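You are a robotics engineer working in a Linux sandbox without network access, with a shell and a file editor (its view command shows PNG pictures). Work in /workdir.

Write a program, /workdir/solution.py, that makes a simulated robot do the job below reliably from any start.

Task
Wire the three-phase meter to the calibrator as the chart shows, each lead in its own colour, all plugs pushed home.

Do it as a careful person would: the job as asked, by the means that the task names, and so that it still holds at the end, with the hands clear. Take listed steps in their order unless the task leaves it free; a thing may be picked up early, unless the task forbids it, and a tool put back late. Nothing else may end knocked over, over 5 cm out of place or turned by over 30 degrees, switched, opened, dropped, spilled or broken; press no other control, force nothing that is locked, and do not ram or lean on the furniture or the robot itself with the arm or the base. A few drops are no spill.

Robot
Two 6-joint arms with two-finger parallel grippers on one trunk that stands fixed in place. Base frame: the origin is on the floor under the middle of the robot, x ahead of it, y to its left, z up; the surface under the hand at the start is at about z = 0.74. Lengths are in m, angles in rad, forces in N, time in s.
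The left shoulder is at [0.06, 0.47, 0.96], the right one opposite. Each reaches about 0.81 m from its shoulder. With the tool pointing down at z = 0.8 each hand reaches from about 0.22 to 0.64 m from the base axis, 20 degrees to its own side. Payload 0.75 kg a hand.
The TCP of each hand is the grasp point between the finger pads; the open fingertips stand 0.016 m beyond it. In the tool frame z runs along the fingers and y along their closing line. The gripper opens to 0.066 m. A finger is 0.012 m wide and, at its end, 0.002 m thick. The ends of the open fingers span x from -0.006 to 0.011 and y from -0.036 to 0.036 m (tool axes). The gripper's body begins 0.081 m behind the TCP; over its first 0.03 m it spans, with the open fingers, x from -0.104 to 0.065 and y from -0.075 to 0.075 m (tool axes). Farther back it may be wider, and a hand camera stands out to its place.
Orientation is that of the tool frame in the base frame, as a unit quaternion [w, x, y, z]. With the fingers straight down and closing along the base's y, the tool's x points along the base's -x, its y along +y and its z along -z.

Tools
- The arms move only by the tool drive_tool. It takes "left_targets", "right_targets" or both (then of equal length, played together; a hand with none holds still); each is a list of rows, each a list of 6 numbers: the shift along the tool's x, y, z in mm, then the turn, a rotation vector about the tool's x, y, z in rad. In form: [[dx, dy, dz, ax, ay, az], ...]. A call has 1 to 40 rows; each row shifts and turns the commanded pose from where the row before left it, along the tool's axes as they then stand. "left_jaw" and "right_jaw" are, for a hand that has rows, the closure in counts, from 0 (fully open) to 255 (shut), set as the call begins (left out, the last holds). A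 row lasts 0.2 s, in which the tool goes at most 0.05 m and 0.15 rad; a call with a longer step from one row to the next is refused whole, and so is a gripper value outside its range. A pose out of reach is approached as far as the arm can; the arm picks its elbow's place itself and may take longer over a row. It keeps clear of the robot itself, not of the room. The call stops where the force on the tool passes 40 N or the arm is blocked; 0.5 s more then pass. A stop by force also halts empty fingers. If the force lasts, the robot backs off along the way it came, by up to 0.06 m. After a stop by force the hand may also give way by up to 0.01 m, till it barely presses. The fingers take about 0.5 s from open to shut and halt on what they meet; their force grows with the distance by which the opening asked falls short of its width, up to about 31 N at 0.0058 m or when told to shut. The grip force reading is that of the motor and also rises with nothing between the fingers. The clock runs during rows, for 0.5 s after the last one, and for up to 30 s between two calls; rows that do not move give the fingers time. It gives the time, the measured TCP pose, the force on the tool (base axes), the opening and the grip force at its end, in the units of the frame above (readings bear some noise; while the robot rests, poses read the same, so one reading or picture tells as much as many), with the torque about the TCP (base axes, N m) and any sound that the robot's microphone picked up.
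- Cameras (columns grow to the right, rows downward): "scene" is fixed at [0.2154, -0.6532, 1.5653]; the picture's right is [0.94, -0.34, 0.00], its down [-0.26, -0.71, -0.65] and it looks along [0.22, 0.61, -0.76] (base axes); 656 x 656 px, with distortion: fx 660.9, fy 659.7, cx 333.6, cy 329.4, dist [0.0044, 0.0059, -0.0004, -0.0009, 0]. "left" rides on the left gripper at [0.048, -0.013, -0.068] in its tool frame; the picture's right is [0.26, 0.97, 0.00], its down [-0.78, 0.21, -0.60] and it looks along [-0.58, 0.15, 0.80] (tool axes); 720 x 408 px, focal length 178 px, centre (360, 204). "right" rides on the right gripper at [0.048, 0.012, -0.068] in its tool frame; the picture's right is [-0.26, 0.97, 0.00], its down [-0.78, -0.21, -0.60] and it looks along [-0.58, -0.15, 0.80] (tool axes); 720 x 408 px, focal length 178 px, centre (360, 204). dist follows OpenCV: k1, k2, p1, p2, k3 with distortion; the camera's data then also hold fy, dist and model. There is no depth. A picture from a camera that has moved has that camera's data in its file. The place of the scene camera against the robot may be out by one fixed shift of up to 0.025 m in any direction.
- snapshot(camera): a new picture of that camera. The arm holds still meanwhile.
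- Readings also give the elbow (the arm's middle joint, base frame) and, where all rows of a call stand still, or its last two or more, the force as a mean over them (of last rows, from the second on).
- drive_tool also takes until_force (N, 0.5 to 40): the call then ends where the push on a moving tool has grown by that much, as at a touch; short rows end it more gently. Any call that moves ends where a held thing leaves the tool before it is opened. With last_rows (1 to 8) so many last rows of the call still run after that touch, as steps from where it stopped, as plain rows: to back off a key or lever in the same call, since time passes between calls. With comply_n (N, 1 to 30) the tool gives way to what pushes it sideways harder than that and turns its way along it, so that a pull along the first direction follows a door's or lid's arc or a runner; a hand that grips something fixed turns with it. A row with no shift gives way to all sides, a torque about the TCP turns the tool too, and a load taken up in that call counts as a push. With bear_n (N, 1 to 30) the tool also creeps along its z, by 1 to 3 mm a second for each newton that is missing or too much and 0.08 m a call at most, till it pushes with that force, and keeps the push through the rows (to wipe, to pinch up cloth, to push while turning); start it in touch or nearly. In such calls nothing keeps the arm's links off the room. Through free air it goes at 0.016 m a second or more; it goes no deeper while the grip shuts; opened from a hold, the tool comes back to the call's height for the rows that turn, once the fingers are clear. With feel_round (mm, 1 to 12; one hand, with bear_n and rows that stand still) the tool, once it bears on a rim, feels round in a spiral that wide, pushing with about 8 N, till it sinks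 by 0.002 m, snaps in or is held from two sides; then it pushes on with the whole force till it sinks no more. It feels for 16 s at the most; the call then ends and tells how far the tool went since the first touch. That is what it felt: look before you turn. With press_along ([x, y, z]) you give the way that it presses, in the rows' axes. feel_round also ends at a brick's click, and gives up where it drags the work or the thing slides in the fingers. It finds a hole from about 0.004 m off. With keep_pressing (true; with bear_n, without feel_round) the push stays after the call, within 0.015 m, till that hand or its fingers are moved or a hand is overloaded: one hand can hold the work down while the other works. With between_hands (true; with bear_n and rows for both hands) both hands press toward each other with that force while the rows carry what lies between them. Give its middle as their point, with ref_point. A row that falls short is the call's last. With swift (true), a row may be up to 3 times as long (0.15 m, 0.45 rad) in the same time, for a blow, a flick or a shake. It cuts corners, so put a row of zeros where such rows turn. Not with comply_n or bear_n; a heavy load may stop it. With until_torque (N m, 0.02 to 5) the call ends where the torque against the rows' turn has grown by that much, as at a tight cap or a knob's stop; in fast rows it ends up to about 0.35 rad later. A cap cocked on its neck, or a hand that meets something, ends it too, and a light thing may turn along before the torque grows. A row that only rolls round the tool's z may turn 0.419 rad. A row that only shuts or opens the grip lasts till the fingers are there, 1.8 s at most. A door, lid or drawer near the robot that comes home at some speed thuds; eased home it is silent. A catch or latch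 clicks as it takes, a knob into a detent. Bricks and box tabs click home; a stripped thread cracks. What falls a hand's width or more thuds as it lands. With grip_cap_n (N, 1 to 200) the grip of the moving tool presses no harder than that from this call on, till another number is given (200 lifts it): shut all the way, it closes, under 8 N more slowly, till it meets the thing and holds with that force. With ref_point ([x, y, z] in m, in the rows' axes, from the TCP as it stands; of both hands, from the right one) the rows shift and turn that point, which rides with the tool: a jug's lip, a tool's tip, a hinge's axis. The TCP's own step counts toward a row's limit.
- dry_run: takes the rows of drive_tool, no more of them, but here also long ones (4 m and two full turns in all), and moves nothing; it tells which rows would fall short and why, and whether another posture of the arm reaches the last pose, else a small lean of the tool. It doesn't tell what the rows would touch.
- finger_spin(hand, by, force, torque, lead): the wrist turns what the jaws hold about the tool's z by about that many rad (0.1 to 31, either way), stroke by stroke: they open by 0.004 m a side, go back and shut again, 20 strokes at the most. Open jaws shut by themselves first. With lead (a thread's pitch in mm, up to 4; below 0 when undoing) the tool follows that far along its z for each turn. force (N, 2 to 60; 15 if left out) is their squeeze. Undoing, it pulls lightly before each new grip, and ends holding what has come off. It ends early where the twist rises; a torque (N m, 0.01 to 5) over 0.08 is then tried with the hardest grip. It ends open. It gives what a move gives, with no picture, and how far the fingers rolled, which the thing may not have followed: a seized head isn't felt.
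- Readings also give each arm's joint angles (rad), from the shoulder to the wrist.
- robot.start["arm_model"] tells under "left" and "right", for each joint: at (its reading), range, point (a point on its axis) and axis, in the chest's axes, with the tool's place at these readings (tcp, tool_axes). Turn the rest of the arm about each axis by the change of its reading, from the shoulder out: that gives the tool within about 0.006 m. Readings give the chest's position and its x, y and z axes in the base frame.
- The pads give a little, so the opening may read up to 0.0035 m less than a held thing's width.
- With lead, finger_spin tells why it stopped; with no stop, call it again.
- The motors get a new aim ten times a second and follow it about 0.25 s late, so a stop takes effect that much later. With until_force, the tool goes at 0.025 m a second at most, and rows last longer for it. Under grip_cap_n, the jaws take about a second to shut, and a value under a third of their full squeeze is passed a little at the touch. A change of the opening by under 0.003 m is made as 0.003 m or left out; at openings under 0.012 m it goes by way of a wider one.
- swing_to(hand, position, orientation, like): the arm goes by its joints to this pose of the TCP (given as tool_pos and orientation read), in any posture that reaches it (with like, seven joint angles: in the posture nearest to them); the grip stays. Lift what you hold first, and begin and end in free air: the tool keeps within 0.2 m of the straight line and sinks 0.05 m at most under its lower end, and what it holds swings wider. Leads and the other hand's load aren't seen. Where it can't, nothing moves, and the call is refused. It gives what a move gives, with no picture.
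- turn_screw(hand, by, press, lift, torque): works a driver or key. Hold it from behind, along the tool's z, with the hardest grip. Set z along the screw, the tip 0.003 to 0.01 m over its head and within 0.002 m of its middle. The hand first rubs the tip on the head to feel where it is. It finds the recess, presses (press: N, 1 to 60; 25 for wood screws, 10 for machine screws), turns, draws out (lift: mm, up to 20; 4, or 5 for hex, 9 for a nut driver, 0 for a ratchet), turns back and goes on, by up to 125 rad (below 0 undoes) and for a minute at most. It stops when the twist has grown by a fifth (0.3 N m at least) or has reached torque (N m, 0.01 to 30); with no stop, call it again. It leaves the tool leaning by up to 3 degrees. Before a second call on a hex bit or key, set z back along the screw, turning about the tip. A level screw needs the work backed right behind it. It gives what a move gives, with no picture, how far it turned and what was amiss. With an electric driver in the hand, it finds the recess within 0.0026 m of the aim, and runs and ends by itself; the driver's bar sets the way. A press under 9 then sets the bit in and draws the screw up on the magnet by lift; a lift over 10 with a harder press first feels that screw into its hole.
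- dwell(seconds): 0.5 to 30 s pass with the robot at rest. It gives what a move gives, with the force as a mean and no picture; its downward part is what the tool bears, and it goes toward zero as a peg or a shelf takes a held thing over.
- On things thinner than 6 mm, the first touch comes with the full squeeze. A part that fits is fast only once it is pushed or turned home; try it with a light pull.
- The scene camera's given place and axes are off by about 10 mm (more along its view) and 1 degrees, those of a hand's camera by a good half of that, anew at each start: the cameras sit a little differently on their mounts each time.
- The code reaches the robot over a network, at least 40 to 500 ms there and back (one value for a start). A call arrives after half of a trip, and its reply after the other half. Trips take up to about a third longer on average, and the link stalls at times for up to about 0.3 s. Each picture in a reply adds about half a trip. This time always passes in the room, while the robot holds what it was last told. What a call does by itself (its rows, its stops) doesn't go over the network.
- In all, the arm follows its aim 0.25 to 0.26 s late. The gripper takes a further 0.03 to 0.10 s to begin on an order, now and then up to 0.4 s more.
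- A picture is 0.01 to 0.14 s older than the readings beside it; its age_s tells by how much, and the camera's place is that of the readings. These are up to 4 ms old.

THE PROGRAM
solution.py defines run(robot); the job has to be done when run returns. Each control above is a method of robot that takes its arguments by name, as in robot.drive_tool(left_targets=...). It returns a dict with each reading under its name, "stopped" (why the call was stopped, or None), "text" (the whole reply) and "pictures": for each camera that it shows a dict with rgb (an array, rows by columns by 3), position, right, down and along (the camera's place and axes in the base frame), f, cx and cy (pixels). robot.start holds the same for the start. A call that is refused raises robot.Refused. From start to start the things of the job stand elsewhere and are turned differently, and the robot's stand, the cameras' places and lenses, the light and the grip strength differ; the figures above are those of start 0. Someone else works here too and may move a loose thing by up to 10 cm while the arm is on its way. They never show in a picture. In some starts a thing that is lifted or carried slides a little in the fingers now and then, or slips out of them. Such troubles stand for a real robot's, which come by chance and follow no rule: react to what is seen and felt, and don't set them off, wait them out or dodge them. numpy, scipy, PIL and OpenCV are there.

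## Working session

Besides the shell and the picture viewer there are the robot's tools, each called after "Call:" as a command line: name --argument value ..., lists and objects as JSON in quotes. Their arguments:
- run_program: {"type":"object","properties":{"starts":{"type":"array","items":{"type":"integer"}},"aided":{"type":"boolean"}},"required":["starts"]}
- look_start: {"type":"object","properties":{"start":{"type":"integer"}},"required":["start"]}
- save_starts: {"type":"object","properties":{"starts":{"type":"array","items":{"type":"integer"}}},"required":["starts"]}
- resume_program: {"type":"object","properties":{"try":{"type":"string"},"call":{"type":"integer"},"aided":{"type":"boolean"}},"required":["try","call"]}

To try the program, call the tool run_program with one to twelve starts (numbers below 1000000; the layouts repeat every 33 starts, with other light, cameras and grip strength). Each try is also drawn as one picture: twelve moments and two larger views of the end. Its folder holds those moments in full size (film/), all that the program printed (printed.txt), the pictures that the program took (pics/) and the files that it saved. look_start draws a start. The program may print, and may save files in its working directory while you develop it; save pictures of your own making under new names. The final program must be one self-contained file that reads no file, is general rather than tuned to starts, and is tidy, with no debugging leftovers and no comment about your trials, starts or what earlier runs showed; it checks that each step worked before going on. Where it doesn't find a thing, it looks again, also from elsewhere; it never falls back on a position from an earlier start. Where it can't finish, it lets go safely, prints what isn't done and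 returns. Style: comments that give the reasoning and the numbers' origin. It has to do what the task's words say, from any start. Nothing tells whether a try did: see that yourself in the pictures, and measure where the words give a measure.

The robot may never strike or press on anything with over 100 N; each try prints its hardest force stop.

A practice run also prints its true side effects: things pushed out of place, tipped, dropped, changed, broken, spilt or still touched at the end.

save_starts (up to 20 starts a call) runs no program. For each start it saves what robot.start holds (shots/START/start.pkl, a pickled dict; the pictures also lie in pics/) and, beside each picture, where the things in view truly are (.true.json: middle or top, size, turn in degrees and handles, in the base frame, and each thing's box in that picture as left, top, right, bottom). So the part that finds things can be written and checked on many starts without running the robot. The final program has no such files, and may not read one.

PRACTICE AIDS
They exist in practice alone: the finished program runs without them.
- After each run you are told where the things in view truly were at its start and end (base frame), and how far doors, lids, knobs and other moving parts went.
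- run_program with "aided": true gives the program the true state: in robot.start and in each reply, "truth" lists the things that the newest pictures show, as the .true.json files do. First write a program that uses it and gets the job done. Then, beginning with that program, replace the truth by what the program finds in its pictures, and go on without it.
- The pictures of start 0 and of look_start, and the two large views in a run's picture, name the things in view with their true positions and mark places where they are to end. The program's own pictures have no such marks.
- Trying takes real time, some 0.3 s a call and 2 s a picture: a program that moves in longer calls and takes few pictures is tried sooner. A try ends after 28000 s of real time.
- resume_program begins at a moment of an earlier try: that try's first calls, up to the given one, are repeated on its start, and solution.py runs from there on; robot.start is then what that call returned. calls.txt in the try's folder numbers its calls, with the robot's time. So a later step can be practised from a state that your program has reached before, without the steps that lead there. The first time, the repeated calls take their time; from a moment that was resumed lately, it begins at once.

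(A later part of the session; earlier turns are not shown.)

```bash
cd /workdir && cat src/10_geom* src/20_shot* src/30_arm*
```

```text
"""Wires the three-phase meter to the calibrator as the chart shows.

The arms' readings are up to 25 mm off, while a socket only takes a pin that is within 2 mm of it.
So each arm first calibrates itself, with its hand camera, on the socket rings and on its own
fingertips. Then the chart is read. Lead by lead, each plug is found, taken from above, brought to
its socket and pushed harder and harder, till it is heard to snap home and is seen to be there.
A plug that only one arm reaches, for a socket that only the other does, is handed over on the mat.

The places of things and the wiring come from the pictures; only sizes are built in. Lengths are in
m and angles in rad unless said otherwise, and a pose is a 4 x 4 matrix in the robot's base frame.
"""

import copy
import itertools

import cv2
import numpy as np
from scipy.optimize import least_squares, linear_sum_assignment
from scipy.spatial import ConvexHull
from scipy.spatial.transform import Rotation

MM = 0.001
HANDS = ("left", "right")
SIDE = {"left": 1, "right": -1}
UP = np.array([0.0, 0.0, 1.0])
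OPEN = 66 * MM      # the gripper's widest gap


class Trouble(Exception):
    """A step that didn't work out."""


# ------------------------------------------------------------------ geometry

def turn(vector):
    return Rotation.from_rotvec(vector).as_matrix()


def turn_of(matrix):
    return Rotation.from_matrix(matrix).as_rotvec()


def frame(position=(0, 0, 0), axes=np.eye(3)):
    T = np.eye(4)
    T[:3, :3], T[:3, 3] = axes, position
    return T


def inverse(T):
    return frame(-T[:3, :3].T @ T[:3, 3], T[:3, :3].T)


def nudge(T, d):
    """T shifted by d[:3] and turned by d[3:], both in its own axes."""
    return T @ frame(d[:3], turn(d[3:]))


def between(A, B, share):
    """The pose that lies this share of the way from A to B."""
    swing = turn(share * turn_of(B[:3, :3] @ A[:3, :3].T))
    return frame(A[:3, 3] + share * (B - A)[:3, 3], swing @ A[:3, :3])


def apply(T, points):
    return np.asarray(points) @ T[:3, :3].T + T[:3, 3]


def box(*spans):
    """The corners of a box, or the points of a grid, from their x, y and z in mm."""
    return MM * np.array(list(itertools.product(*spans)), float)


def apart(A, B):
    return np.linalg.norm(A[:3, 3] - B[:3, 3])


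def askew(A, B):
    return np.linalg.norm(turn_of(A[:3, :3].T @ B[:3, :3]))


def heading(T):
    return np.arctan2(T[1, 0], T[0, 0])


def first(entry):
    return entry[0]


def solve(misfit, spread, x=None, rounds=10, doubt=3.0):
    """Least squares for unknowns that are expected within about spread of zero.

    misfit is in units of its noise; beyond doubt a measurement loses its say (Cauchy weights)."""
    spread = np.asarray(spread, float)
    x = np.zeros(len(spread)) if x is None else np.array(x, float)
    for _ in range(rounds):
        r = misfit(x)
        J = np.array([(misfit(x + 1e-3 * d) - r) / 1e-3 for d in np.diag(spread)])
        weighted = J / (1 + (r / doubt) ** 2)
        step = -np.linalg.solve(weighted @ J.T + np.eye(len(x)), weighted @ r + x / spread)
        x += step * spread
        if np.abs(step).max() < 0.01:
            break
    return x


# ---------------------------------------------------------------- the fingers
# Tool axes, y counted from the finger's face; fitted to the fingers' outlines in the hand cameras.

WEDGE = MM * np.array([[-1.8, 0.13, 15.6], [8.55, 0.13, 16.1], [-2, 1.5, 15.6], [6.9, 1.5, 16.1],
                       [-16.75, 4.2, -27], [20.5, 4.2, -27], [-13, 20.9, -27], [16.55, 20.9, -27]])
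KNUCKLE = np.vstack([WEDGE[4:], MM * np.array(
    [[x, y, z] for x, z in ((24, -42), (29, -48), (29.5, -54), (25, -59), (21, -62), (-28, -62))
     for y in (3, 22.5)])])
CARRIAGE = box((-29, 21), (0, 24), (-58, -90))


def finger_solids(gap, parts=(WEDGE, KNUCKLE, CARRIAGE)):
    """The corners of both fingers' convex parts at a gap, in tool axes."""
    return [(part + [0, gap / 2, 0]) * [1, side, 1] for side in (1, -1) for part in parts]


def crosses(planes, origin, points):
    """Whether the line of sight from origin to each point passes through a convex solid."""
    along = (points - origin) @ planes[:, :3].T
    along = np.where(np.abs(along) < 1e-12, 1e-12, along)
    t = -(planes[:, :3] @ origin + planes[:, 3]) / along
    enter = np.maximum(np.where(along < 0, t, 0).max(-1), 0)
    return enter < np.minimum(np.where(along > 0, t, 1).min(-1), 1)


def faces(solid):
    """The planes that bound a convex solid, as rows of outward normal and offset."""
    return np.unique(ConvexHull(solid).equations.round(7), axis=0)


# ------------------------------------------------------------------- pictures

def sample(image, uv):
    """Bilinear samples of an image at any array of pixel positions."""
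    flat = np.clip(np.nan_to_num(uv.reshape(-1, 2)), -5000, 5000).astype(np.float32)
    padded = np.vstack([flat, np.zeros((512 - len(flat) % 512, 2), np.float32)])
    out = cv2.remap(image, padded.reshape(-1, 512, 2), None, cv2.INTER_LINEAR,
                    borderMode=cv2.BORDER_REPLICATE)
    return out.reshape((-1,) + image.shape[2:])[:len(flat)].reshape(uv.shape[:-1] + image.shape[2:])


def find_edges(image, uv, normal, reach):
    """Along each normal, how many pixels off the image rises most steeply, and by how much."""
    s = np.arange(-reach - 1.5, reach + 1.51, 0.5)
    line = uv[:, None] + s[None, :, None] * normal[:, None]
    across = (normal[:, ::-1] * [1, -1])[:, None]
    profile = sum(sample(image, line + k * across) for k in (-1, 0, 1)) / 3
    rise, s = profile[:, 4:] - profile[:, :-4], s[2:-2]
    k = np.clip(np.argmax(rise * np.exp(-0.5 * (s / (1.2 * reach)) ** 2), 1), 1, len(s) - 2)
    a, b, c = (rise[np.arange(len(k)), k + d] for d in (-1, 0, 1))
    return s[k] + 0.5 * np.clip(0.5 * (a - c) / np.minimum(a - 2 * b + c, -1e-6), -1, 1), b


def roundness(image, valid, patterns):
    """For each pattern of concentric circles (radius, weight), how well the edges round each
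    pixel follow it, up to 1. Edge directions go in as doubled angles, so that dark on light
    and light on dark count alike."""
    image = cv2.GaussianBlur(image, (0, 0), 0.7)
    gx, gy = (cv2.Sobel(image, cv2.CV_32F, *d) / 8 for d in ((1, 0), (0, 1)))
    weight = valid / ((gx * gx + gy * gy).sum(2) + 15)      # 15 keeps the grain from counting
    cos2, sin2 = (gx * gx - gy * gy).sum(2) * weight, 2 * (gx * gy).sum(2) * weight
    dy, dx = np.mgrid[-16:17, -16:17]
    r, phi = np.hypot(dx, dy), np.arctan2(dy, dx)
    scores = []
    for pattern in patterns:
        circles = [np.exp(-0.5 * ((r - radius) / 0.8) ** 2) * (r > 0) for radius, _ in pattern]
        kernel = sum(share * circle / circle.sum() for circle, (_, share) in zip(circles, pattern))
        scores.append(cv2.filter2D(cos2, -1, kernel * np.cos(2 * phi))
                      + cv2.filter2D(sin2, -1, kernel * np.sin(2 * phi)))
    return np.array(scores)


def peak(score):
    """Row and column of the highest score, to a fraction of a cell."""
    i, j = np.unravel_index(np.argmax(score), score.shape)
    if not (0 < i < score.shape[0] - 1 and 0 < j < score.shape[1] - 1):
        return None
    return np.array([k + 0.5 * (a - c) / min(a - 2 * b + c, -1e-9)
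                     for k, (a, b, c) in ((i, score[i - 1:i + 2, j]), (j, score[i, j - 1:j + 2]))])


class Shot:
    """A hand camera's picture, with the joint angles and the finger gap that it was taken at."""

    def __init__(self, picture, arm, joints):
        self.rgb = picture["rgb"].astype(np.float32)
        self.f = picture["f"]
        self.middle = np.array([picture["cx"], picture["cy"]]) - 0.5
        self.arm, self.joints, self.gap = arm, joints, arm.gap
        self.screens = [faces(solid) for solid in finger_solids(self.gap)]
        self.locate()

    def locate(self):
        """Places the picture by what is now known of its arm's errors."""
        self.hand, self.mount = self.arm.pose(self.joints), self.arm.mount()

    @property
    def camera(self):
        return self.hand @ self.mount

    def pixels(self, points, camera=None):
        q = apply(inverse(self.camera if camera is None else camera), points)
        return self.middle + self.f * q[..., :2] / np.maximum(q[..., 2:], 1e-4)

    def rays(self, uv):
        d = (np.asarray(uv) - self.middle) / self.f
        return np.concatenate([d, np.ones(d.shape[:-1] + (1,))], -1) @ self.camera[:3, :3].T

    def inside(self, uv):
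        return ((uv > 3) & (uv < np.array(self.rgb.shape[1::-1]) - 4)).all(-1)

    def behind(self, solids):
        """The same picture, with these convex solids known to hide things as the fingers do."""
        shot = copy.copy(self)
        shot.screens = self.screens + [faces(apply(inverse(self.hand), solid)) for solid in solids]
        return shot

    def visible(self, points, margin=0.0):
        """Points in the picture that no finger or other screen, grown by margin, hides."""
        local = apply(inverse(self.hand), points)
        seen = self.inside(self.pixels(points))
        for planes in self.screens:
            seen &= ~crosses(planes - [0, 0, 0, margin], self.mount[:3, 3], local)
        return seen

    def outline(self, solids, spacing):
        """Points on the outline of a union of convex solids, their outward normals in the
        picture, and the solid and the two corners that each comes from."""
        hulls = []
        for solid in solids:
            uv = self.pixels(solid)
            order = cv2.convexHull(uv.astype(np.float32), returnPoints=False)[:, 0]
            edge = uv[np.roll(order, -1)] - uv[order]
            length = np.maximum(np.linalg.norm(edge, axis=1), 1e-9)
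            normal = edge[:, ::-1] * [1, -1] / length[:, None]
            normal *= np.sign(((uv[order] - uv.mean(0)) * normal).sum(1))[:, None]
            hulls.append((order, uv[order], length, normal))
        found = []
        for k, (solid, (order, _, length, normal)) in enumerate(zip(solids, hulls)):
            way = np.r_[0, np.cumsum(length)]
            at = np.arange(spacing / 2, way[-1], spacing)
            e = np.searchsorted(way, at) - 1
            t = ((at - way[e]) / length[e])[:, None]
            i, j = order[e], np.roll(order, -1)[e]
            points = solid[i] * (1 - t) + solid[j] * t
            beside = self.pixels(points) + normal[e]
            free = np.ones(len(at), bool)
            for other, (_, corners, _, normals) in enumerate(hulls):
                if other != k:
                    free &= (beside @ normals.T - (corners * normals).sum(1)).max(1) > 0
            found.append(np.c_[points, normal[e], np.full(len(at), k), i, j][free])
        found = np.vstack(found)
        return found[:, :3], found[:, 3:5], found[:, 5:].astype(int)


def find_fingers(arm, shots):
    """Sets the camera's place on the hand from the outline of the dark fingertips, and returns
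    the misfit of that outline, in pixels, as a function of the camera's pose on the hand."""
    # The 80 added keeps edges among the fingers' own dark tones from counting like their outline.
    images = [np.log(shot.rgb.mean(2) + 80) for shot in shots]

    def tips(shot):
        shot.locate()
        solids = [apply(shot.hand, s) for s in finger_solids(shot.gap, [WEDGE])]
        points, normal, source = shot.outline(solids, 4)
        keep = (source[:, 1:].min(1) < 4) & shot.inside(shot.pixels(points))
        return apply(inverse(shot.hand), points[keep]), normal[keep]

    def refined(shift):
        """From a shift of the mount: the share of the outline that fits, the errors, the misfit."""
        def misfit(mount):
            return np.concatenate([((shot.pixels(points, mount) - uv) * normal).sum(1)
                                   for shot, points, normal, uv in seen])

        arm.errors[12:] = np.r_[arm.nominal[:3, :3].T @ shift, 0, 0, 0]
        for reach in (6, 4, 2, 2):
            seen, count = [], 0
            for shot, image in zip(shots, images):
                points, normal = tips(shot)
                uv = shot.pixels(points, shot.mount)
                offset, rise = find_edges(image, uv, normal, reach)
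                ok, count = rise > 0.09, count + len(rise)
                seen.append((shot, points[ok], normal[ok], (uv + offset[:, None] * normal)[ok]))
            arm.errors[12:] = solve(lambda d: misfit(nudge(arm.nominal, d)) / (reach / 2),
                                    arm.SPREAD[12:], arm.errors[12:], doubt=0.5)
        return (np.abs(misfit(arm.mount())) < 0.7).sum() / max(count, 1), arm.errors[12:].copy(), misfit

    # The mount is off by about 6 mm: try shifts of up to three times that.
    shifts = box(*[range(-18, 19, 2)] * 3)
    contrast = np.zeros(len(shifts))
    arm.errors[12:] = 0
    for shot, image in zip(shots, images):
        points, normal = (a[::2] for a in tips(shot))
        uv = shot.pixels(points - shifts[:, None], arm.nominal)
        soft = cv2.GaussianBlur(image, (0, 0), 2)
        contrast += (sample(soft, uv + 3 * normal) - sample(soft, uv - 3 * normal)).mean(1)
    # The fingers are hollow, and a hollow's edge can pass for the outline: several shifts compete.
    fits = []
    for _ in range(6):
        shift = shifts[np.argmax(contrast)]
        contrast[np.linalg.norm(shifts - shift, axis=1) < 4.5 * MM] = -np.inf
        fits.append(refined(shift))
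    share, arm.errors[12:], misfit = max(fits, key=first)
    note("fingers", share)
    if share < 0.75:    # before the dark meter, a part of the outline doesn't show
        raise Trouble(f"the {arm.name} camera doesn't show the fingertips clearly")
    return misfit


# ------------------------------------------------------------- arm kinematics

MOVING = [0, 1, 3, 4, 5, 6]     # the readings list seven joints; the third is fixed


class Chain:
    """Kinematics of one arm from robot.start["arm_model"]."""

    def __init__(self, model, chest):
        self.at = np.array(model["at"])[MOVING]
        self.limits = np.array(model["range"])[MOVING]
        self.points = apply(chest, np.array(model["point"])[MOVING])
        axes = np.array(model["axis"])[MOVING] @ chest[:3, :3].T
        self.axes = axes / np.linalg.norm(axes, axis=1)[:, None]
        self.skew = np.array([np.cross(np.eye(3), axis) for axis in self.axes])
        self.tool = chest @ frame(model["tcp"], turn(turn_of(np.array(model["tool_axes"]).T)))

    def forward(self, q, jacobian=False):
        a = (q - self.at)[:, None, None]
        turns = np.eye(3) + np.sin(a) * self.skew + (1 - np.cos(a)) * self.skew @ self.skew
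        R, t, axes, points = np.eye(3), np.zeros(3), [], []
        for axis, point, Q in zip(self.axes, self.points, turns):
            axes.append(R @ axis)
            points.append(R @ point + t)
            R, t = R @ Q, t + R @ (point - Q @ point)
        T = frame(t, R) @ self.tool
        if not jacobian:
            return T
        return T, np.vstack([np.cross(axes, T[:3, 3] - points).T, np.transpose(axes)])

    def joints(self, target, q):
        """The joint angles nearest to q that give this pose, and whether they truly do."""
        q = np.array(q, float)
        for _ in range(40):
            T, J = self.forward(q, True)
            error = np.r_[target[:3, 3] - T[:3, 3], turn_of(target[:3, :3] @ T[:3, :3].T)]
            if np.abs(error).max() < 1e-5:
                return q, bool(((q > self.limits[:, 0]) & (q < self.limits[:, 1])).all())
            step = np.linalg.solve(J.T @ J + 1e-5 * np.eye(6), J.T @ error)
            q += step / max(1, np.abs(step).max() / 0.3)
        return q, False


class Arm:
    """One arm with its camera. All poses are true ones, in the room, unless called read."""

    # Expected sizes of what the readings don't tell, after the robot's description: the joints'
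    # zeros, the place of the arm's foot, the place of the hand on its flange and the pose of the
    # camera on the hand.
    SPREAD = np.r_[0.02, 0.01, 0.01, [0.04] * 3, [5 * MM] * 3, [MM] * 3, [6 * MM] * 3, [0.009] * 3]
    # How far each joint's aim must lead before friction lets it move (rad, measured, rounded down).
    PLAY = np.array([4.5, 12, 6, 2, 2, 4]) * 1e-3
    # N m per rad that each joint falls short of its aim (measured).
    STIFFNESS = np.array([77.0, 230, 230, 55, 90, 30])

    def __init__(self, robot, name):
        self.robot, self.name, self.side = robot, name, SIDE[name]
        start = robot.start
        self.chain = Chain(start["arm_model"][name],
                           frame(start["chest position"], np.array(start["chest axes"]).T))
        self.errors = np.zeros(len(self.SPREAD))
        self.sag = np.zeros(6)          # where the joints rest, friction aside, against their aim
        self.lead = np.zeros(6)         # to which side of its play each joint's aim stands, -1 to 1
        self.snapped = False            # whether a plug was heard to snap home,
        self.popped = False             # or to pop out again
        self.take(start)
        self.aim, self.q_aim, self.q_rest = self.read, self.q, self.q
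        self.nominal = inverse(self.read) @ camera_frame(start["pictures"][name])

    def listen(self, reply):
        sounds = reply["text"].partition("heard")[2]
        self.snapped |= "snap" in sounds
        self.popped |= "pop" in sounds

    def take(self, reply):
        """Takes over a reply's readings. The joint angles are refined on the finer read pose."""
        self.listen(reply)
        w, x, y, z = reply[self.name + "_orientation"]
        self.read = frame(reply[self.name + "_tool_pos"], Rotation.from_quat([x, y, z, w]).as_matrix())
        self.q = self.chain.joints(self.read, np.array(reply[self.name + "_joint angles"])[MOVING])[0]
        self.gap = reply[self.name + "_grip_width"]
        self.force = np.array(reply.get(self.name + "_mean force", reply[self.name + "_wrist_force"]))

    def pose(self, q=None, errors=None):
        e = self.errors if errors is None else errors
        return frame(e[6:9]) @ self.chain.forward((self.q if q is None else q) + e[:6]) @ frame(e[9:12])

    def mount(self, errors=None):
        return nudge(self.nominal, (self.errors if errors is None else errors)[12:])

    def joints_for(self, pose, near=None):
        e = self.errors
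        q, reached = self.chain.joints(frame(-e[6:9]) @ pose @ frame(-e[9:12]),
                                       (self.q if near is None else near) + e[:6])
        return q - e[:6], reached

    def ease(self, pose):
        """How freely the arm can move at a pose: 0.08 at best, 0 when stretched or out of reach."""
        q, reached = self.joints_for(pose, self.q_rest)
        if not reached or q[4] < 0:     # past the straight wrist it would have to flip over
            return 0.0
        J = self.chain.forward(q, True)[1] * np.repeat([1, 0.25], 3)[:, None]
        return np.linalg.svd(J, compute_uv=False)[-1]

    def look(self):
        reply = self.robot.snapshot(camera=self.name)
        self.listen(reply)
        return self.shot(reply["pictures"][self.name])

    def shot(self, picture):
        """A picture, with the joint angles that its camera's read pose stands for."""
        q = self.chain.joints(camera_frame(picture) @ inverse(self.nominal), self.q)[0]
        return Shot(picture, self, q)

    def drive(self, aims, gap=None):
        """Leads the arm's aim through these joint angles, one row each, and sets the fingers."""
        jaw = {} if gap is None else {self.name + "_jaw": int(round(255 * (1 - gap / OPEN)))}
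        rows = []
        for q in aims:
            goal = self.chain.forward(q)
            # A row may go 0.05 m and 0.15 rad at most.
            parts = 1 + int(max(apart(self.aim, goal) / 0.045, askew(self.aim, goal) / 0.135))
            for self.q_aim in np.linspace(self.q_aim, q, parts + 1)[1:]:
                step = inverse(self.aim) @ self.chain.forward(self.q_aim)
                rows.append(np.r_[step[:3, 3] / MM, turn_of(step[:3, :3])].tolist())
                self.aim = self.chain.forward(self.q_aim)
        for k in range(0, len(rows), 40):
            reply = self.robot.drive_tool(**{self.name + "_targets": rows[k:k + 40]}, **jaw)
            self.take(reply)
            if reply["stopped"]:
                self.aim, self.q_aim = self.read, self.q     # a stop drops the rest of the aim
                raise Trouble(f"the {self.name} arm was stopped: {reply['stopped']}")

    def move(self, *poses, gap=None, stride=30 * MM, learn=True, wary=False):
        """Goes in straight lines through these poses, at most stride a row, and ends slowly, since
        a quick stop overshoots. Each joint's aim leads by its play in the way that it turns.
        In free air, where the joints come to rest teaches their sag for the next move."""
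        path = [self.q]
        for pose in straight([self.pose(), *poses], stride):
            q, reached = self.joints_for(pose, path[-1])
            if not reached or np.abs(q - path[-1]).max() > 0.6:     # a jump means another posture
                raise Trouble(f"the {self.name} arm can't reach {pose[:3, 3].round(3)}")
            path.append(q)
        path = np.array(path)
        aims = []
        for before, q in zip(path, path[1:]):
            self.lead = np.clip(self.lead + (q - before) / 0.004, -1, 1)
            aims.append(q + self.lead * self.PLAY - self.sag)
        rows = 2 if wary else len(aims)
        for k in range(0, len(aims), rows):
            self.drive(aims[k:k + rows], gap)
            if wary:
                q = path[min(k + rows, len(aims))]
                note("wary", self.pose(q), (self.pose(q) - self.pose(path[k]))[:3, 3] * 1000, (self.pose(q) - self.pose())[:3, 3] * 1000, self.force)
        if learn:
            self.sag += 0.45 * (self.q - path[-1])      # under half, as the aim jitters by a millimetre

    def set_fingers(self, gap):
        self.drive([self.q_aim] * 3, gap)

    def press(self, pose, force, rows, sway=()):
        """Aims for a pose, and past it by as much as it takes to bear on it with this force;
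        then, bearing on, sways through some poses near it."""
        q = self.joints_for(pose)[0]
        torque = self.chain.forward(q, True)[1][:3].T @ force
        past = self.lead * self.PLAY - self.sag + torque / self.STIFFNESS
        self.drive([*np.linspace(self.q_aim, q + past, rows + 1)[1:],
                    *(self.joints_for(other, q)[0] + past for other in sway), *[q + past] * 3])

    def sparing(self, force):
        """This level force, with as much across it as keeps the first joint within the 8.6 N m
        that it gives before the arm counts as blocked."""
        lever = self.chain.forward(self.q, True)[1][:3, 0]
        across = np.cross(UP, force)
        excess = lever @ force - np.clip(lever @ force, -8.6, 8.6)
        return force - across * excess / (lever @ across) if excess else force

    def relax(self):
        """Stops bearing on anything, where the hand is."""
        self.lead[:] = 0
        self.press(self.pose(), np.zeros(3), 4)


def camera_frame(picture):
    axes = np.array([picture["right"], picture["down"], picture["along"]]).T
    return frame(picture["position"], turn(turn_of(axes)))


def straight(poses, stride):
    """Poses a row apart along straight lines; a turn of 1 rad counts as 0.25 m. The rows
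    shrink toward the end by halves, down to 2.5 mm."""
    way = np.cumsum([0] + [max(apart(A, B), 0.25 * askew(A, B), 1e-6) for A, B in zip(poses, poses[1:])])
    left, row = [0.0], 2.5 * MM
    while left[-1] + row < way[-1]:
        left.append(left[-1] + row)
        row = min(2 * row, stride)
    for s in way[-1] - np.array(left[::-1]):
        k = min(np.searchsorted(way, s), len(poses) - 1) - 1
        yield between(poses[k], poses[k + 1], (s - way[k]) / (way[k + 1] - way[k]))


def hand_at(position, tilt=0.0, yaw=0.0, roll=0.0):
    """A hand pose: fingers down, tipped forward by tilt, rolled about the way ahead, then
    turned about the vertical (degrees)."""
    axes = Rotation.from_euler("ZXY", [yaw, roll, -tilt], degrees=True).as_matrix()
    return frame(position, axes @ np.diag([-1.0, 1.0, -1.0]))
```

```bash
cd /workdir && cat src/40_rings* src/50_chart* src/60_plugs*
```

```text
# ---------------------------------------------------------------- the sockets
# A unit's frame: origin amid its socket row, x into the unit, y to the left, z up.
# Sizes as measured on the units.

PITCH = 32 * MM
RING, HOLE = 8.8 * MM, 2.3 * MM     # radii
SOCKETS = np.array([[0, (2.5 - k) * PITCH, 0] for k in range(6)])
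SOCKET_HEIGHT = 36 * MM             # over the mat
TABLE = 0.74                        # roughly, as the robot's description gives it
CALIBRATOR, METER = 0, 1            # the calibrator has a light panel, the meter a dark one
CASES = [box((0, 110), (-102, 102), (-36, top)) for top in (54, 35)]


def find_rows(shot):
    """Rows of six socket rings in a picture: (whether the panel is light, their pixels)."""
    # Seen by a level camera that looks along x, rings on an upright panel are circles.
    focal = 200.0
    y, z = np.meshgrid(np.arange(420, -420, -1) / focal, np.arange(20, -230, -1) / focal)
    uv = shot.pixels(shot.camera[:3, 3] + np.stack([np.ones_like(y), y, z], -1))
    level = sample(shot.rgb, uv)
    radii = 5 * 1.12 ** np.arange(9)        # pixels, for rings 0.14 to 0.35 m ahead
    scores = roundness(level, shot.inside(uv), [((r, 0.65), (r * HOLE / RING, 0.35)) for r in radii])
    score, size = np.max(scores, 0), radii[np.argmax(scores, 0)]
    rows, cols = np.nonzero((score > 0.25) & (score == cv2.dilate(score, np.ones((11, 11)))))
    spots, sizes = np.c_[cols, rows].astype(float), size[rows, cols]
    found = []
    for a, b in itertools.permutations(range(len(spots)), 2):
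        step = spots[b] - spots[a]
        if abs(step[1]) > 0.25 * step[0] or not 0.7 < step[0] / sizes[a] * RING / PITCH < 1.4:
            continue
        row = [a, b]
        while len(row) < 6:
            step = spots[row[-1]] - spots[row[-2]]
            miss = np.linalg.norm((spots - spots[row[-1]] - step) * [1, 1.5], axis=1)
            if miss.min() > 0.14 * step[0]:
                break
            row.append(int(np.argmin(miss)))
        if len(row) == 6:
            panel = sample(level, (spots[row[1:]] + spots[row[:-1]]) / 2).mean()
            ring = sample(level, spots[row] + sizes[row, None] * [0, 0.65]).mean()
            found.append((score[rows[row], cols[row]].mean(), panel > ring, uv[rows[row], cols[row]]))
    return [(bool(light), uv) for _, light, uv in sorted(found, key=lambda row: -row[0])]


def measure_ring(shot, socket, reach):
    """The pixel of a socket's middle, sought within reach of its frame, and how clear it is.

    The panel is redrawn as seen from the front. Round the true middle the colours fall into
    concentric zones, so the share of their variance that such zones explain peaks there."""
    cell = 0.5 * MM
    half, span = 23, int(reach / cell) + 1
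    y, z = np.meshgrid(*[np.arange(half + span, -half - span - 1, -1) * cell] * 2)
    points = apply(socket, np.stack([0 * y, y, z], -1))
    seen = shot.visible(points, 0.7 * MM).astype(np.float32)
    if seen.sum() < 300:
        return None, 0.0
    patch = sample(shot.rgb, shot.pixels(points))
    patch = (patch - patch[seen > 0].mean(0)) * seen[..., None]
    r = np.hypot(*np.mgrid[-half:half + 1, -half:half + 1]) * cell
    bounds = [-MM, HOLE - 0.5 * MM, HOLE + 0.3 * MM, 3.6 * MM, RING - 1.3 * MM, RING - 0.4 * MM,
              RING + 0.4 * MM, RING + 1.2 * MM, RING + 2.4 * MM]
    discs = [np.clip((b - r) / cell + 0.5, 0, 1).astype(np.float32) for b in bounds]

    def sums(image, kernel):
        return cv2.filter2D(image, -1, kernel)[half:-half, half:-half]

    count, explained = sums(seen, discs[-1]) + 1e-3, 0
    for inner, outer in zip(discs, discs[1:]):
        explained = explained + (sums(patch, outer - inner) ** 2).sum(2) / (sums(seen, outer - inner) + 1)
    mean = (sums(patch, discs[-1]) ** 2).sum(2) / count
    share = (explained - mean) / (sums((patch ** 2).sum(2), discs[-1]) - mean + 30 * count)
    share *= count > 0.6 * discs[-1].sum()      # with a third of it hidden, a ring is no mark
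    best = peak(share)
    if best is None or count[tuple(best.round().astype(int))] < 0.66 * discs[-1].sum():
        return None, 0.0
    dz, dy = (span - best) * cell
    return shot.pixels(apply(socket, [0, dy, dz])), float(share.max())


class Bench:
    """Where the two units stand. Their socket rings also serve to calibrate the arms: the
    readings are up to 25 mm off, but by the same joint and camera errors all through the job."""

    def __init__(self):
        self.places = {}        # unit: x, y, z, heading
        self.rings = {}         # shot: units, socket numbers and pixels of the rings in it
        self.fingers = {}       # arm: what find_fingers gave
        self.middle = None      # a frame on the mat, between the two panels as they first stood

    def unit(self, unit, place=None):
        place = self.places[unit] if place is None else place
        return frame(place[:3], turn([0, 0, place[3]]))

    def socket(self, unit, number):
        return self.unit(unit) @ frame(SOCKETS[number])

    @property
    def mat(self):
        return self.middle[2, 3]

    def cases(self):
        return [apply(self.unit(unit), CASES[unit]) for unit in self.places]

    def in_sight(self, shot, points, margin):
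        """Points that are visible in a picture and not behind a unit."""
        seen = shot.visible(points, margin)
        for case in self.cases():
            seen &= ~crosses(faces(case) - [0, 0, 0, margin], shot.camera[:3, 3], points)
        return seen

    def rows_in(self, shot):
        """For each unit that shows all six rings in a picture, its place and their pixels."""
        found = {}
        for light, uv in find_rows(shot):
            guess = np.r_[shot.camera[:3, 3] + 0.2 * shot.rays(uv.mean(0)), 0]

            def misfit(d):
                return (shot.pixels(apply(self.unit(None, guess + d), SOCKETS)) - uv).ravel()

            d = solve(misfit, [0.2, 0.2, 0.2, 0.3], doubt=30)
            # The chart's dots form rows too, but higher up and about twice as far apart.
            if abs(guess[2] + d[2] - TABLE - SOCKET_HEIGHT) < 45 * MM and np.abs(misfit(d)).max() < 5:
                found.setdefault(CALIBRATOR if light else METER, (guess + d, uv))
        return found

    def discover(self, shot):
        """Takes note of the socket rows in a picture; tells whether there were any."""
        found = self.rows_in(shot)
        for unit, (place, _) in found.items():
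            self.places.setdefault(unit, place)
        if found:
            self.rings[shot] = (np.repeat(list(found), 6), np.tile(range(6), len(found)),
                                np.vstack([uv for _, uv in found.values()]))
        return bool(found)

    def rings_in(self, shot, reach):
        """Units, socket numbers and pixels of the rings within reach of where they should show."""
        found = []
        for unit, number in itertools.product(self.places, range(6)):
            socket = self.socket(unit, number)
            eye = apply(inverse(socket), shot.camera[:3, 3])
            # A ring that is far off or seen at a glancing angle is too small to measure.
            radius = -eye[0] / (eye @ eye) * shot.f * RING
            if radius > 3 and shot.visible(socket[None, :3, 3] - [MM, 0, 0])[0]:
                uv, clear = measure_ring(shot, socket, reach)
                if clear > 0.55:
                    found.append((unit, number, uv))
        return tuple(np.array(column) for column in zip(*found))

    def measure(self, shot, reach):
        """Takes note of a picture's rings for the next adjustment."""
        self.rings[shot] = self.rings_in(shot, reach)
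        if not self.rings[shot]:
            del self.rings[shot]

    def track(self, shot, unit):
        """Follows a unit that has slid a little, by its free rings."""
        rings = [(number, uv) for seen, number, uv in zip(*self.rings_in(shot, 8 * MM)) if seen == unit]
        if not rings:
            return
        numbers, uv = (np.array(column) for column in zip(*rings))

        def misfit(d):
            return shot.pixels(apply(self.unit(unit, self.places[unit] + d), SOCKETS[numbers])) - uv

        # It stays on the mat, and a push moves it by a millimetre or two at most.
        d = solve(lambda d: misfit(d).ravel() / 0.4, [2 * MM, 2 * MM, 0.05 * MM, 0.015])
        note("track", unit, numbers, d * 1000, np.abs(misfit(d)).max(1))
        if (np.abs(misfit(d)).max(1) < 1).mean() > 0.5:
            self.places[unit] = self.places[unit] + d

    def adjust(self):
        """Fits the arms' errors and the units' places to all rings and fingertips seen.
        Returns, for each picture, how many pixels off its rings still are."""
        arms, units = list(self.fingers), list(self.places)
        size = len(Arm.SPREAD)

        def unpack(x):
            errors, shifts = np.split(x, [size * len(arms)])
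            return (dict(zip(arms, errors.reshape(-1, size))),
                    {unit: self.places[unit] + d for unit, d in zip(units, shifts.reshape(-1, 4))})

        def ring_misfits(errors, places):
            points = np.zeros((2, 6, 3))
            for unit in units:
                points[unit] = apply(self.unit(unit, places[unit]), SOCKETS)
            mounts = {arm: arm.mount(errors[arm]) for arm in arms}
            return [(shot.pixels(points[unit, number], shot.arm.pose(shot.joints, errors[shot.arm])
                                 @ mounts[shot.arm]) - uv).ravel()
                    for shot, (unit, number, uv) in self.rings.items()]

        def misfit(x):
            errors, places = unpack(x)
            # Rings are good to 0.3 px; the fingers' edge points share the errors of their model.
            return np.concatenate([r / 0.3 for r in ring_misfits(errors, places)]
                                  + [self.fingers[arm](arm.mount(errors[arm])) / 1.0 for arm in arms])

        x = np.r_[np.ravel([arm.errors for arm in arms]), np.zeros(4 * len(units))]
        spread = np.r_[np.tile(Arm.SPREAD, len(arms)), np.tile([0.1, 0.1, 0.1, 0.3], len(units))]
        errors, self.places = unpack(solve(misfit, spread, x, rounds=12))
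        self.middle = self.unit(None, np.mean(list(self.places.values()), 0) - [0, 0, SOCKET_HEIGHT, 0])
        for arm in arms:
            arm.errors = errors[arm]
        for shot in self.rings:
            shot.locate()
        return dict(zip(self.rings, ring_misfits(errors, self.places)))


# ------------------------------------------------------- colours and the chart

HUES = ("red", "yellow", "green", "blue")
COLOURS = HUES + ("white", "black")


def paint(rgb, grey, colour):
    """How much of a lead's colour a pixel has: about 0 for the grey given, 1 for the lead.

    Hues go by saturation (0.4 to 0.6 on the leads), which shade leaves alone. White and black
    go by brightness: they are about twice and half as bright as the mat."""
    r, g, b = np.moveaxis((rgb + 8) / (grey + 8), -1, 0).astype(np.float32)
    high, low = np.maximum(np.maximum(r, g), b), np.minimum(np.minimum(r, g), b)
    if colour == "white":
        return np.clip(np.log(low) / 0.6, -1, 1.2)
    if colour == "black":
        return np.clip(-np.log(high) / 0.6, -0.5, 2)
    lead, usual = {"red": (r - g - np.abs(g - b) / 2, 0.6), "yellow": (np.minimum(r, g) - b, 0.6),
                   "green": (g - np.maximum(r, b), 0.45), "blue": (b - np.maximum(r, g), 0.4)}[colour]
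    return np.clip(lead / (high + 0.1) / usual, 0, 1.3)


def name_colour(rgb, paper):
    """The colour of a dot printed on this paper."""
    hue = max(HUES, key=lambda colour: paint(rgb, paper, colour))
    if paint(rgb, paper, hue) > 0.4:
        return hue
    return "black" if paint(rgb, paper, "black") > 1 else "white"


def read_chart(shot, bench):
    """For each colour, its socket on the calibrator and on the meter; None if that isn't clear.

    The chart draws each lead as a line in its colour, from a dot in the upper row (the
    calibrator's sockets) to one in the lower row (the meter's). It leans back by 30 degrees
    behind the units, with dots of 9 mm radius 64 mm apart; the search leaves room round that."""
    board = bench.middle @ frame((0.125, 0, 0), turn([0, np.radians(30), 0]))
    y, z = np.meshgrid(np.arange(300, -300, -1) * MM, np.arange(300, 30, -1) * MM)
    points = apply(board, np.stack([0 * y, y, z], -1))
    image, seen = sample(shot.rgb, shot.pixels(points)), bench.in_sight(shot, points, 0.0)
    dots = roundness(image, seen, [((radius, 1),) for radius in (7.5, 8.5, 9.5)]).max(0)
    near = np.clip(cv2.dilate(dots, np.ones((5, 5))), 0, 0.6)
    pitches = np.arange(52, 76, 0.5)
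    scores = np.array([sum(np.roll(near, -round(k * pitch), 1) for k in range(6)) for pitch in pitches])
    rows = []
    for _ in range(2):
        p, i, j = np.unravel_index(np.argmax(scores), scores.shape)
        columns = (j + np.arange(6) * pitches[p]).round().astype(int)
        # Six dots must each show a good part of their circle, and none may be hidden.
        if scores[p, i, j] < 6 * 0.4 or columns[-1] >= image.shape[1] or not seen[i, columns].all():
            return None
        paper = np.median(image[i, columns[0]:columns[-1]], 0)
        spots = cv2.blur(image, (5, 5))[i, columns]
        rows.append((i, [name_colour(spot, paper) for spot in spots]))
        scores[:, max(i - 40, 0):i + 40] = 0
    (_, upper), (_, lower) = sorted(rows)
    if not set(upper) == set(lower) == set(COLOURS):
        return None
    return {colour: (upper.index(colour), lower.index(colour)) for colour in upper}


# ------------------------------------------------------------------ the plugs
# A plug's frame: origin amid its body, x toward the pin. Sizes as measured on the plugs.

THICK = 13 * MM
FRONT, TAIL = 14.5 * MM, -27 * MM       # where the pin and the cable begin


def prism(x0, x1, half, radius):
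    """A length of square section with rounded corners (round if radius is half); mm."""
    section = [(np.sign(c) * (half - radius) + radius * c, np.sign(s) * (half - radius) + radius * s)
               for a in np.radians(np.arange(11.25, 360, 22.5)) for c, s in [(np.cos(a), np.sin(a))]]
    return MM * np.array([(x, y, z) for x in (x0, x1) for y, z in section])


# The body, the three steps of the boot and the first bit of cable; the bare pin has no colour.
PLUG = [prism(-14.4, 14.4, 6.35, 3), prism(-19.1, -14.4, 4, 4), prism(-23.5, -19.1, 3.6, 3.6),
        prism(-26.8, -23.5, 3, 3), prism(-35, -26.8, 1.9, 1.9)]
# By how many pixels a plug's colour bleeds over its edge in the hand cameras (measured).
BLEED = {"red": 0.5, "yellow": 1.0, "green": 0.5, "blue": 0.7, "white": 0.4, "black": -0.1}
# How far off a plug that lies flat may be from where it was found: shifts, then turns.
FLAT = [3 * MM, 3 * MM, 0.7 * MM, 0.05, 0.04, 0.15]
# How far the table's top reaches from the middle between the panels (measured): x, then y.
MAT = ((-0.255, 0.18), (-0.42, 0.42))


class Sight:
    """One picture, searched for the plugs of one colour."""

    def __init__(self, shot, bench, colour):
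        self.shot, self.bench, self.colour = shot, bench, colour
        # Light and colour cast differ between cameras, so colours are judged against the grey mat.
        eye = shot.camera[:3, 3]
        rays = shot.rays(np.mgrid[4:shot.rgb.shape[1]:8, 4:shot.rgb.shape[0]:8].reshape(2, -1).T)
        ground = eye + rays * (eye[2] - bench.mat) / np.maximum(-rays[:, 2:], 1e-3)
        x, y, _ = apply(inverse(bench.middle), ground).T
        on_mat = (x > -0.22) & (x < 0.07) & (np.abs(y) < 0.4) & bench.in_sight(shot, ground, 2 * MM)
        if on_mat.sum() < 20:
            raise Trouble("the picture shows no mat")
        self.grey = np.median(sample(shot.rgb, shot.pixels(ground[on_mat])), 0)
        self.paint, self.blurred = paint(shot.rgb, self.grey, colour), {}

    def outline(self, pose, spacing):
        """The visible outline of a plug: points in its own frame, normals in the picture, and
        the share of the whole outline that they make up."""
        shot = self.shot
        depth = apply(inverse(shot.camera), pose[:3, 3])[2]
        if depth < 40 * MM or not shot.inside(shot.pixels(pose[:3, 3])):
            return np.zeros((0, 3)), np.zeros((0, 2)), 0.0
        points, normal, _ = shot.outline([apply(pose, solid) for solid in PLUG], spacing)
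        local = apply(inverse(pose), points)
        real = local[:, 0] > -34 * MM       # the cable goes on
        keep = real & shot.visible(points, 0.5 * MM)
        if self.colour == "black":          # no contrast against a finger
            keep &= shot.visible(shot.camera[:3, 3] + 0.3 * shot.rays(shot.pixels(points) + 3 * normal))
        return local[keep], normal[keep], keep.sum() / max(real.sum(), 1)

    def scale(self, pose):
        """Pixels to a millimetre at a plug."""
        return self.shot.f * MM / max(apply(inverse(self.shot.camera), pose[:3, 3])[2], 0.03)

    def contrast(self, pose, shifts):
        """For each shift of a pose, how much the colour falls off across the plug's outline."""
        scale = self.scale(pose)
        blur = max(round(3 * 0.7 * scale) / 3, 0.5)
        if blur not in self.blurred:
            self.blurred[blur] = cv2.GaussianBlur(self.paint, (0, 0), blur)
        local, normal, _ = self.outline(pose, max(2 * scale, 1.5))
        if len(local) < 9:
            return np.zeros(len(shifts))
        uv = self.shot.pixels(apply(pose, local + shifts[:, None]))
        across = max(1.5 * scale, 1.2) * normal
        inside, outside = sample(self.blurred[blur], uv - across), sample(self.blurred[blur], uv + across)
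        return (inside - outside).clip(-1, 0.6).mean(1)

    def edges(self, pose, reach):
        """Finds edges within reach (mm) of a plug's outline. Returns a function of the pose that
        gives each one's misfit in units of its noise, and which of them are clear; None if too
        little of the plug is in view."""
        local, normal, share = self.outline(pose, 2)
        if share < 0.3 or len(local) < 12:
            return None
        scale, uv = self.scale(pose), self.shot.pixels(apply(pose, local))
        offset, rise = find_edges(-self.paint, uv, normal, max(round(2 * reach * scale) / 2, 1.5))
        edge = uv + (offset[:, None] - BLEED[self.colour]) * normal
        noise = max(0.5 * reach * scale, 0.6)

        def misfit(pose):
            return ((self.shot.pixels(apply(pose, local)) - edge) * normal).sum(1) / noise

        return misfit, rise > 0.15

    def filled(self, pose):
        """Whether a plug at this pose would be of the right colour all along."""
        core = apply(pose, box(range(-24, 13, 2), (-1.5, 0, 1.5), [0]))
        core = core[self.shot.visible(core, 0.5 * MM)]
        if len(core) < 9:
            return False
        rgb = sample(self.shot.rgb, self.shot.pixels(core))
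        least = np.percentile(paint(rgb, self.grey, self.colour), 25)
        if self.colour == "black":      # a glint turns it grey, and other colours are dark in the shade
            return least > 0.15 and all(np.median(paint(rgb, self.grey, hue)) < 0.5 for hue in HUES)
        return least > 0.35

    def ground_plan(self, height):
        """The picture redrawn from above at 1 mm a cell, for things at that height over the
        mat: each cell's place, its pixel and whether it is in good view."""
        x, y = np.meshgrid(*(np.arange(a, b, MM) for a, b in MAT), indexing="ij")
        places = apply(self.bench.middle, np.stack([x, y, 0 * x + height], -1))
        some = places[::3, ::3]
        seen = self.bench.in_sight(self.shot, some, MM)
        seen &= np.linalg.norm(some - self.shot.camera[:3, 3], axis=-1) < 0.33     # a cable is 2 px wide
        return places, self.shot.pixels(places), seen.repeat(3, 0).repeat(3, 1)[:len(x), :x.shape[1]]

    def lying(self):
        """(agreement, pose) of what may be plugs that lie on the mat, clearest first."""
        places, uv, seen = self.ground_plan(THICK / 2)
        plan = sample(self.paint, uv)
        # A plug's body is what holds a disc of 9 mm, as no cable does, but none of 35 mm.
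        discs = (cv2.getStructuringElement(cv2.MORPH_ELLIPSE, (k, k)) for k in (9, 35))
        small, large = (cv2.morphologyEx(plan, cv2.MORPH_OPEN, disc) for disc in discs)
        blobs = cv2.GaussianBlur((small - large) * seen * (small > 0.35), (0, 0), 5)
        shifts = box(range(-14, 15, 2), np.arange(-6, 7, 1.5), [0])     # a blob is somewhere on the body
        found = []
        for _ in range(40):         # shadows may well outdo a black plug here
            i, j = np.unravel_index(np.argmax(blobs), blobs.shape)
            if blobs[i, j] < 0.15:
                break
            blobs[max(i - 16, 0):i + 17, max(j - 16, 0):j + 17] = 0
            poses = [frame(places[i, j], turn(a * UP)) for a in np.radians(range(0, 360, 10))]
            agree, pose = fit([self], search([self], poses, shifts), FLAT)
            if agree > 0.4 and self.filled(pose) and all(apart(pose, T) > 10 * MM for _, T in found):
                found.append((agree, pose))
        return sorted(found, key=first, reverse=True)

    def clutter(self):
        """From above, at 1 mm a cell: 1 where something thin lies or the mat ends, nan where unseen."""
        _, uv, seen = self.ground_plan(2 * MM)
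        plan = cv2.GaussianBlur(sample(self.shot.rgb, uv), (0, 0), 1).astype(np.uint8)
        bare = cv2.medianBlur(plan, 21).astype(np.float32)
        hue = bare / self.grey
        marked = (np.abs(plan / (bare + 1) - 1).max(2) > 0.15) | (hue.max(2) > 1.2 * hue.min(2))
        return np.where(seen, marked, np.nan).astype(np.float32)


def search(sights, poses, shifts):
    """Of these poses, each with all these shifts, the one with most contrast at its outline."""
    scores = np.array([sum(sight.contrast(pose, shifts) for sight in sights) for pose in poses])
    i, j = np.unravel_index(np.argmax(scores), scores.shape)
    return poses[i] @ frame(shifts[j])


def fit(sights, pose, spread, resting=False):
    """The share of a plug's outline that agrees with the pictures, and its pose refined on their
    edges. spread is how far each of its shifts and turns may plausibly go.

    A plug that rests on the mat gets higher only by tipping over an end of its body. Its height
    then needs no parallax, so the pictures may differ by the 0.6 mm that the arm is unsure."""
    spread = np.r_[spread, [0.6 * MM] * 2 * (len(sights) - 1) * resting]

    def poses(d):
        shifts = np.zeros((len(sights), 3))
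        if resting:
            shifts[1:, :2], shifts[:, 2] = d[6:].reshape(-1, 2), FRONT * abs(d[4])
        return [frame(shift) @ nudge(pose, d[:6]) for shift in shifts]

    def misfits(d):
        return [(view[0](T), view[1]) for view, T in zip(views, poses(d)) if view]

    d = np.zeros(len(spread))
    for reach in (2.0, 1.2, 0.8):
        views = [sight.edges(T, reach) for sight, T in zip(sights, poses(d))]
        if not any(views):
            return 0.0, pose
        d = solve(lambda d: np.concatenate([r[clear] for r, clear in misfits(d)]), spread, d, doubt=1.0)
    return np.mean([np.mean(clear & (np.abs(r) < 1.45)) for r, clear in misfits(d)]), poses(d)[0]


def locate(sights, pose):
    """(agreement, pose) of a plug in several pictures, given a pose that suits the first.

    Mostly it rests on the mat. On other leads it lies 4 mm or more higher, at a slope or rolled,
    which the first picture hardly shows: such poses are tried along its line of sight."""
    eye, mat = sights[0].shot.camera[:3, 3], sights[0].bench.mat

    def at(height):
        return eye + (pose[:3, 3] - eye) * (eye[2] - mat - THICK / 2 - height) / (eye[2] - pose[2, 3])

    level = frame(at(0), turn(heading(pose) * UP))
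    start = search(sights, [level], box(range(-3, 4), range(-2, 3), [0]))
    low = fit(sights, start, [3 * MM, 3 * MM, 0.15 * MM, 0.02, 0.06, 0.15], resting=True)
    across = np.cross(level[:3, 0], eye - level[:3, 3])
    across /= np.linalg.norm(across)
    poses = [frame(at(height * MM), turn(slope * across) @ level[:3, :3] @ turn([roll, 0, 0]))
             for height in range(0, 50, 3) for slope in np.radians(range(-30, 31, 10))
             for roll in (0, np.pi / 4)]
    start = search(sights, poses, box((-3, -1.5, 0, 1.5, 3), (-1, 0, 1), [0]))
    high = fit(sights, start, [3 * MM, 3 * MM, 3 * MM, 0.3, 0.15, 0.15])
    note("locate", low[0], low[1], high[0], high[1])
    # The free pose has more ways to suit the pictures, so near the mat it has to do clearly better.
    margin = -0.04 if high[1][2, 3] > low[1][2, 3] + 3 * MM else 0.08
    return high if high[0] > low[0] + margin else low
```

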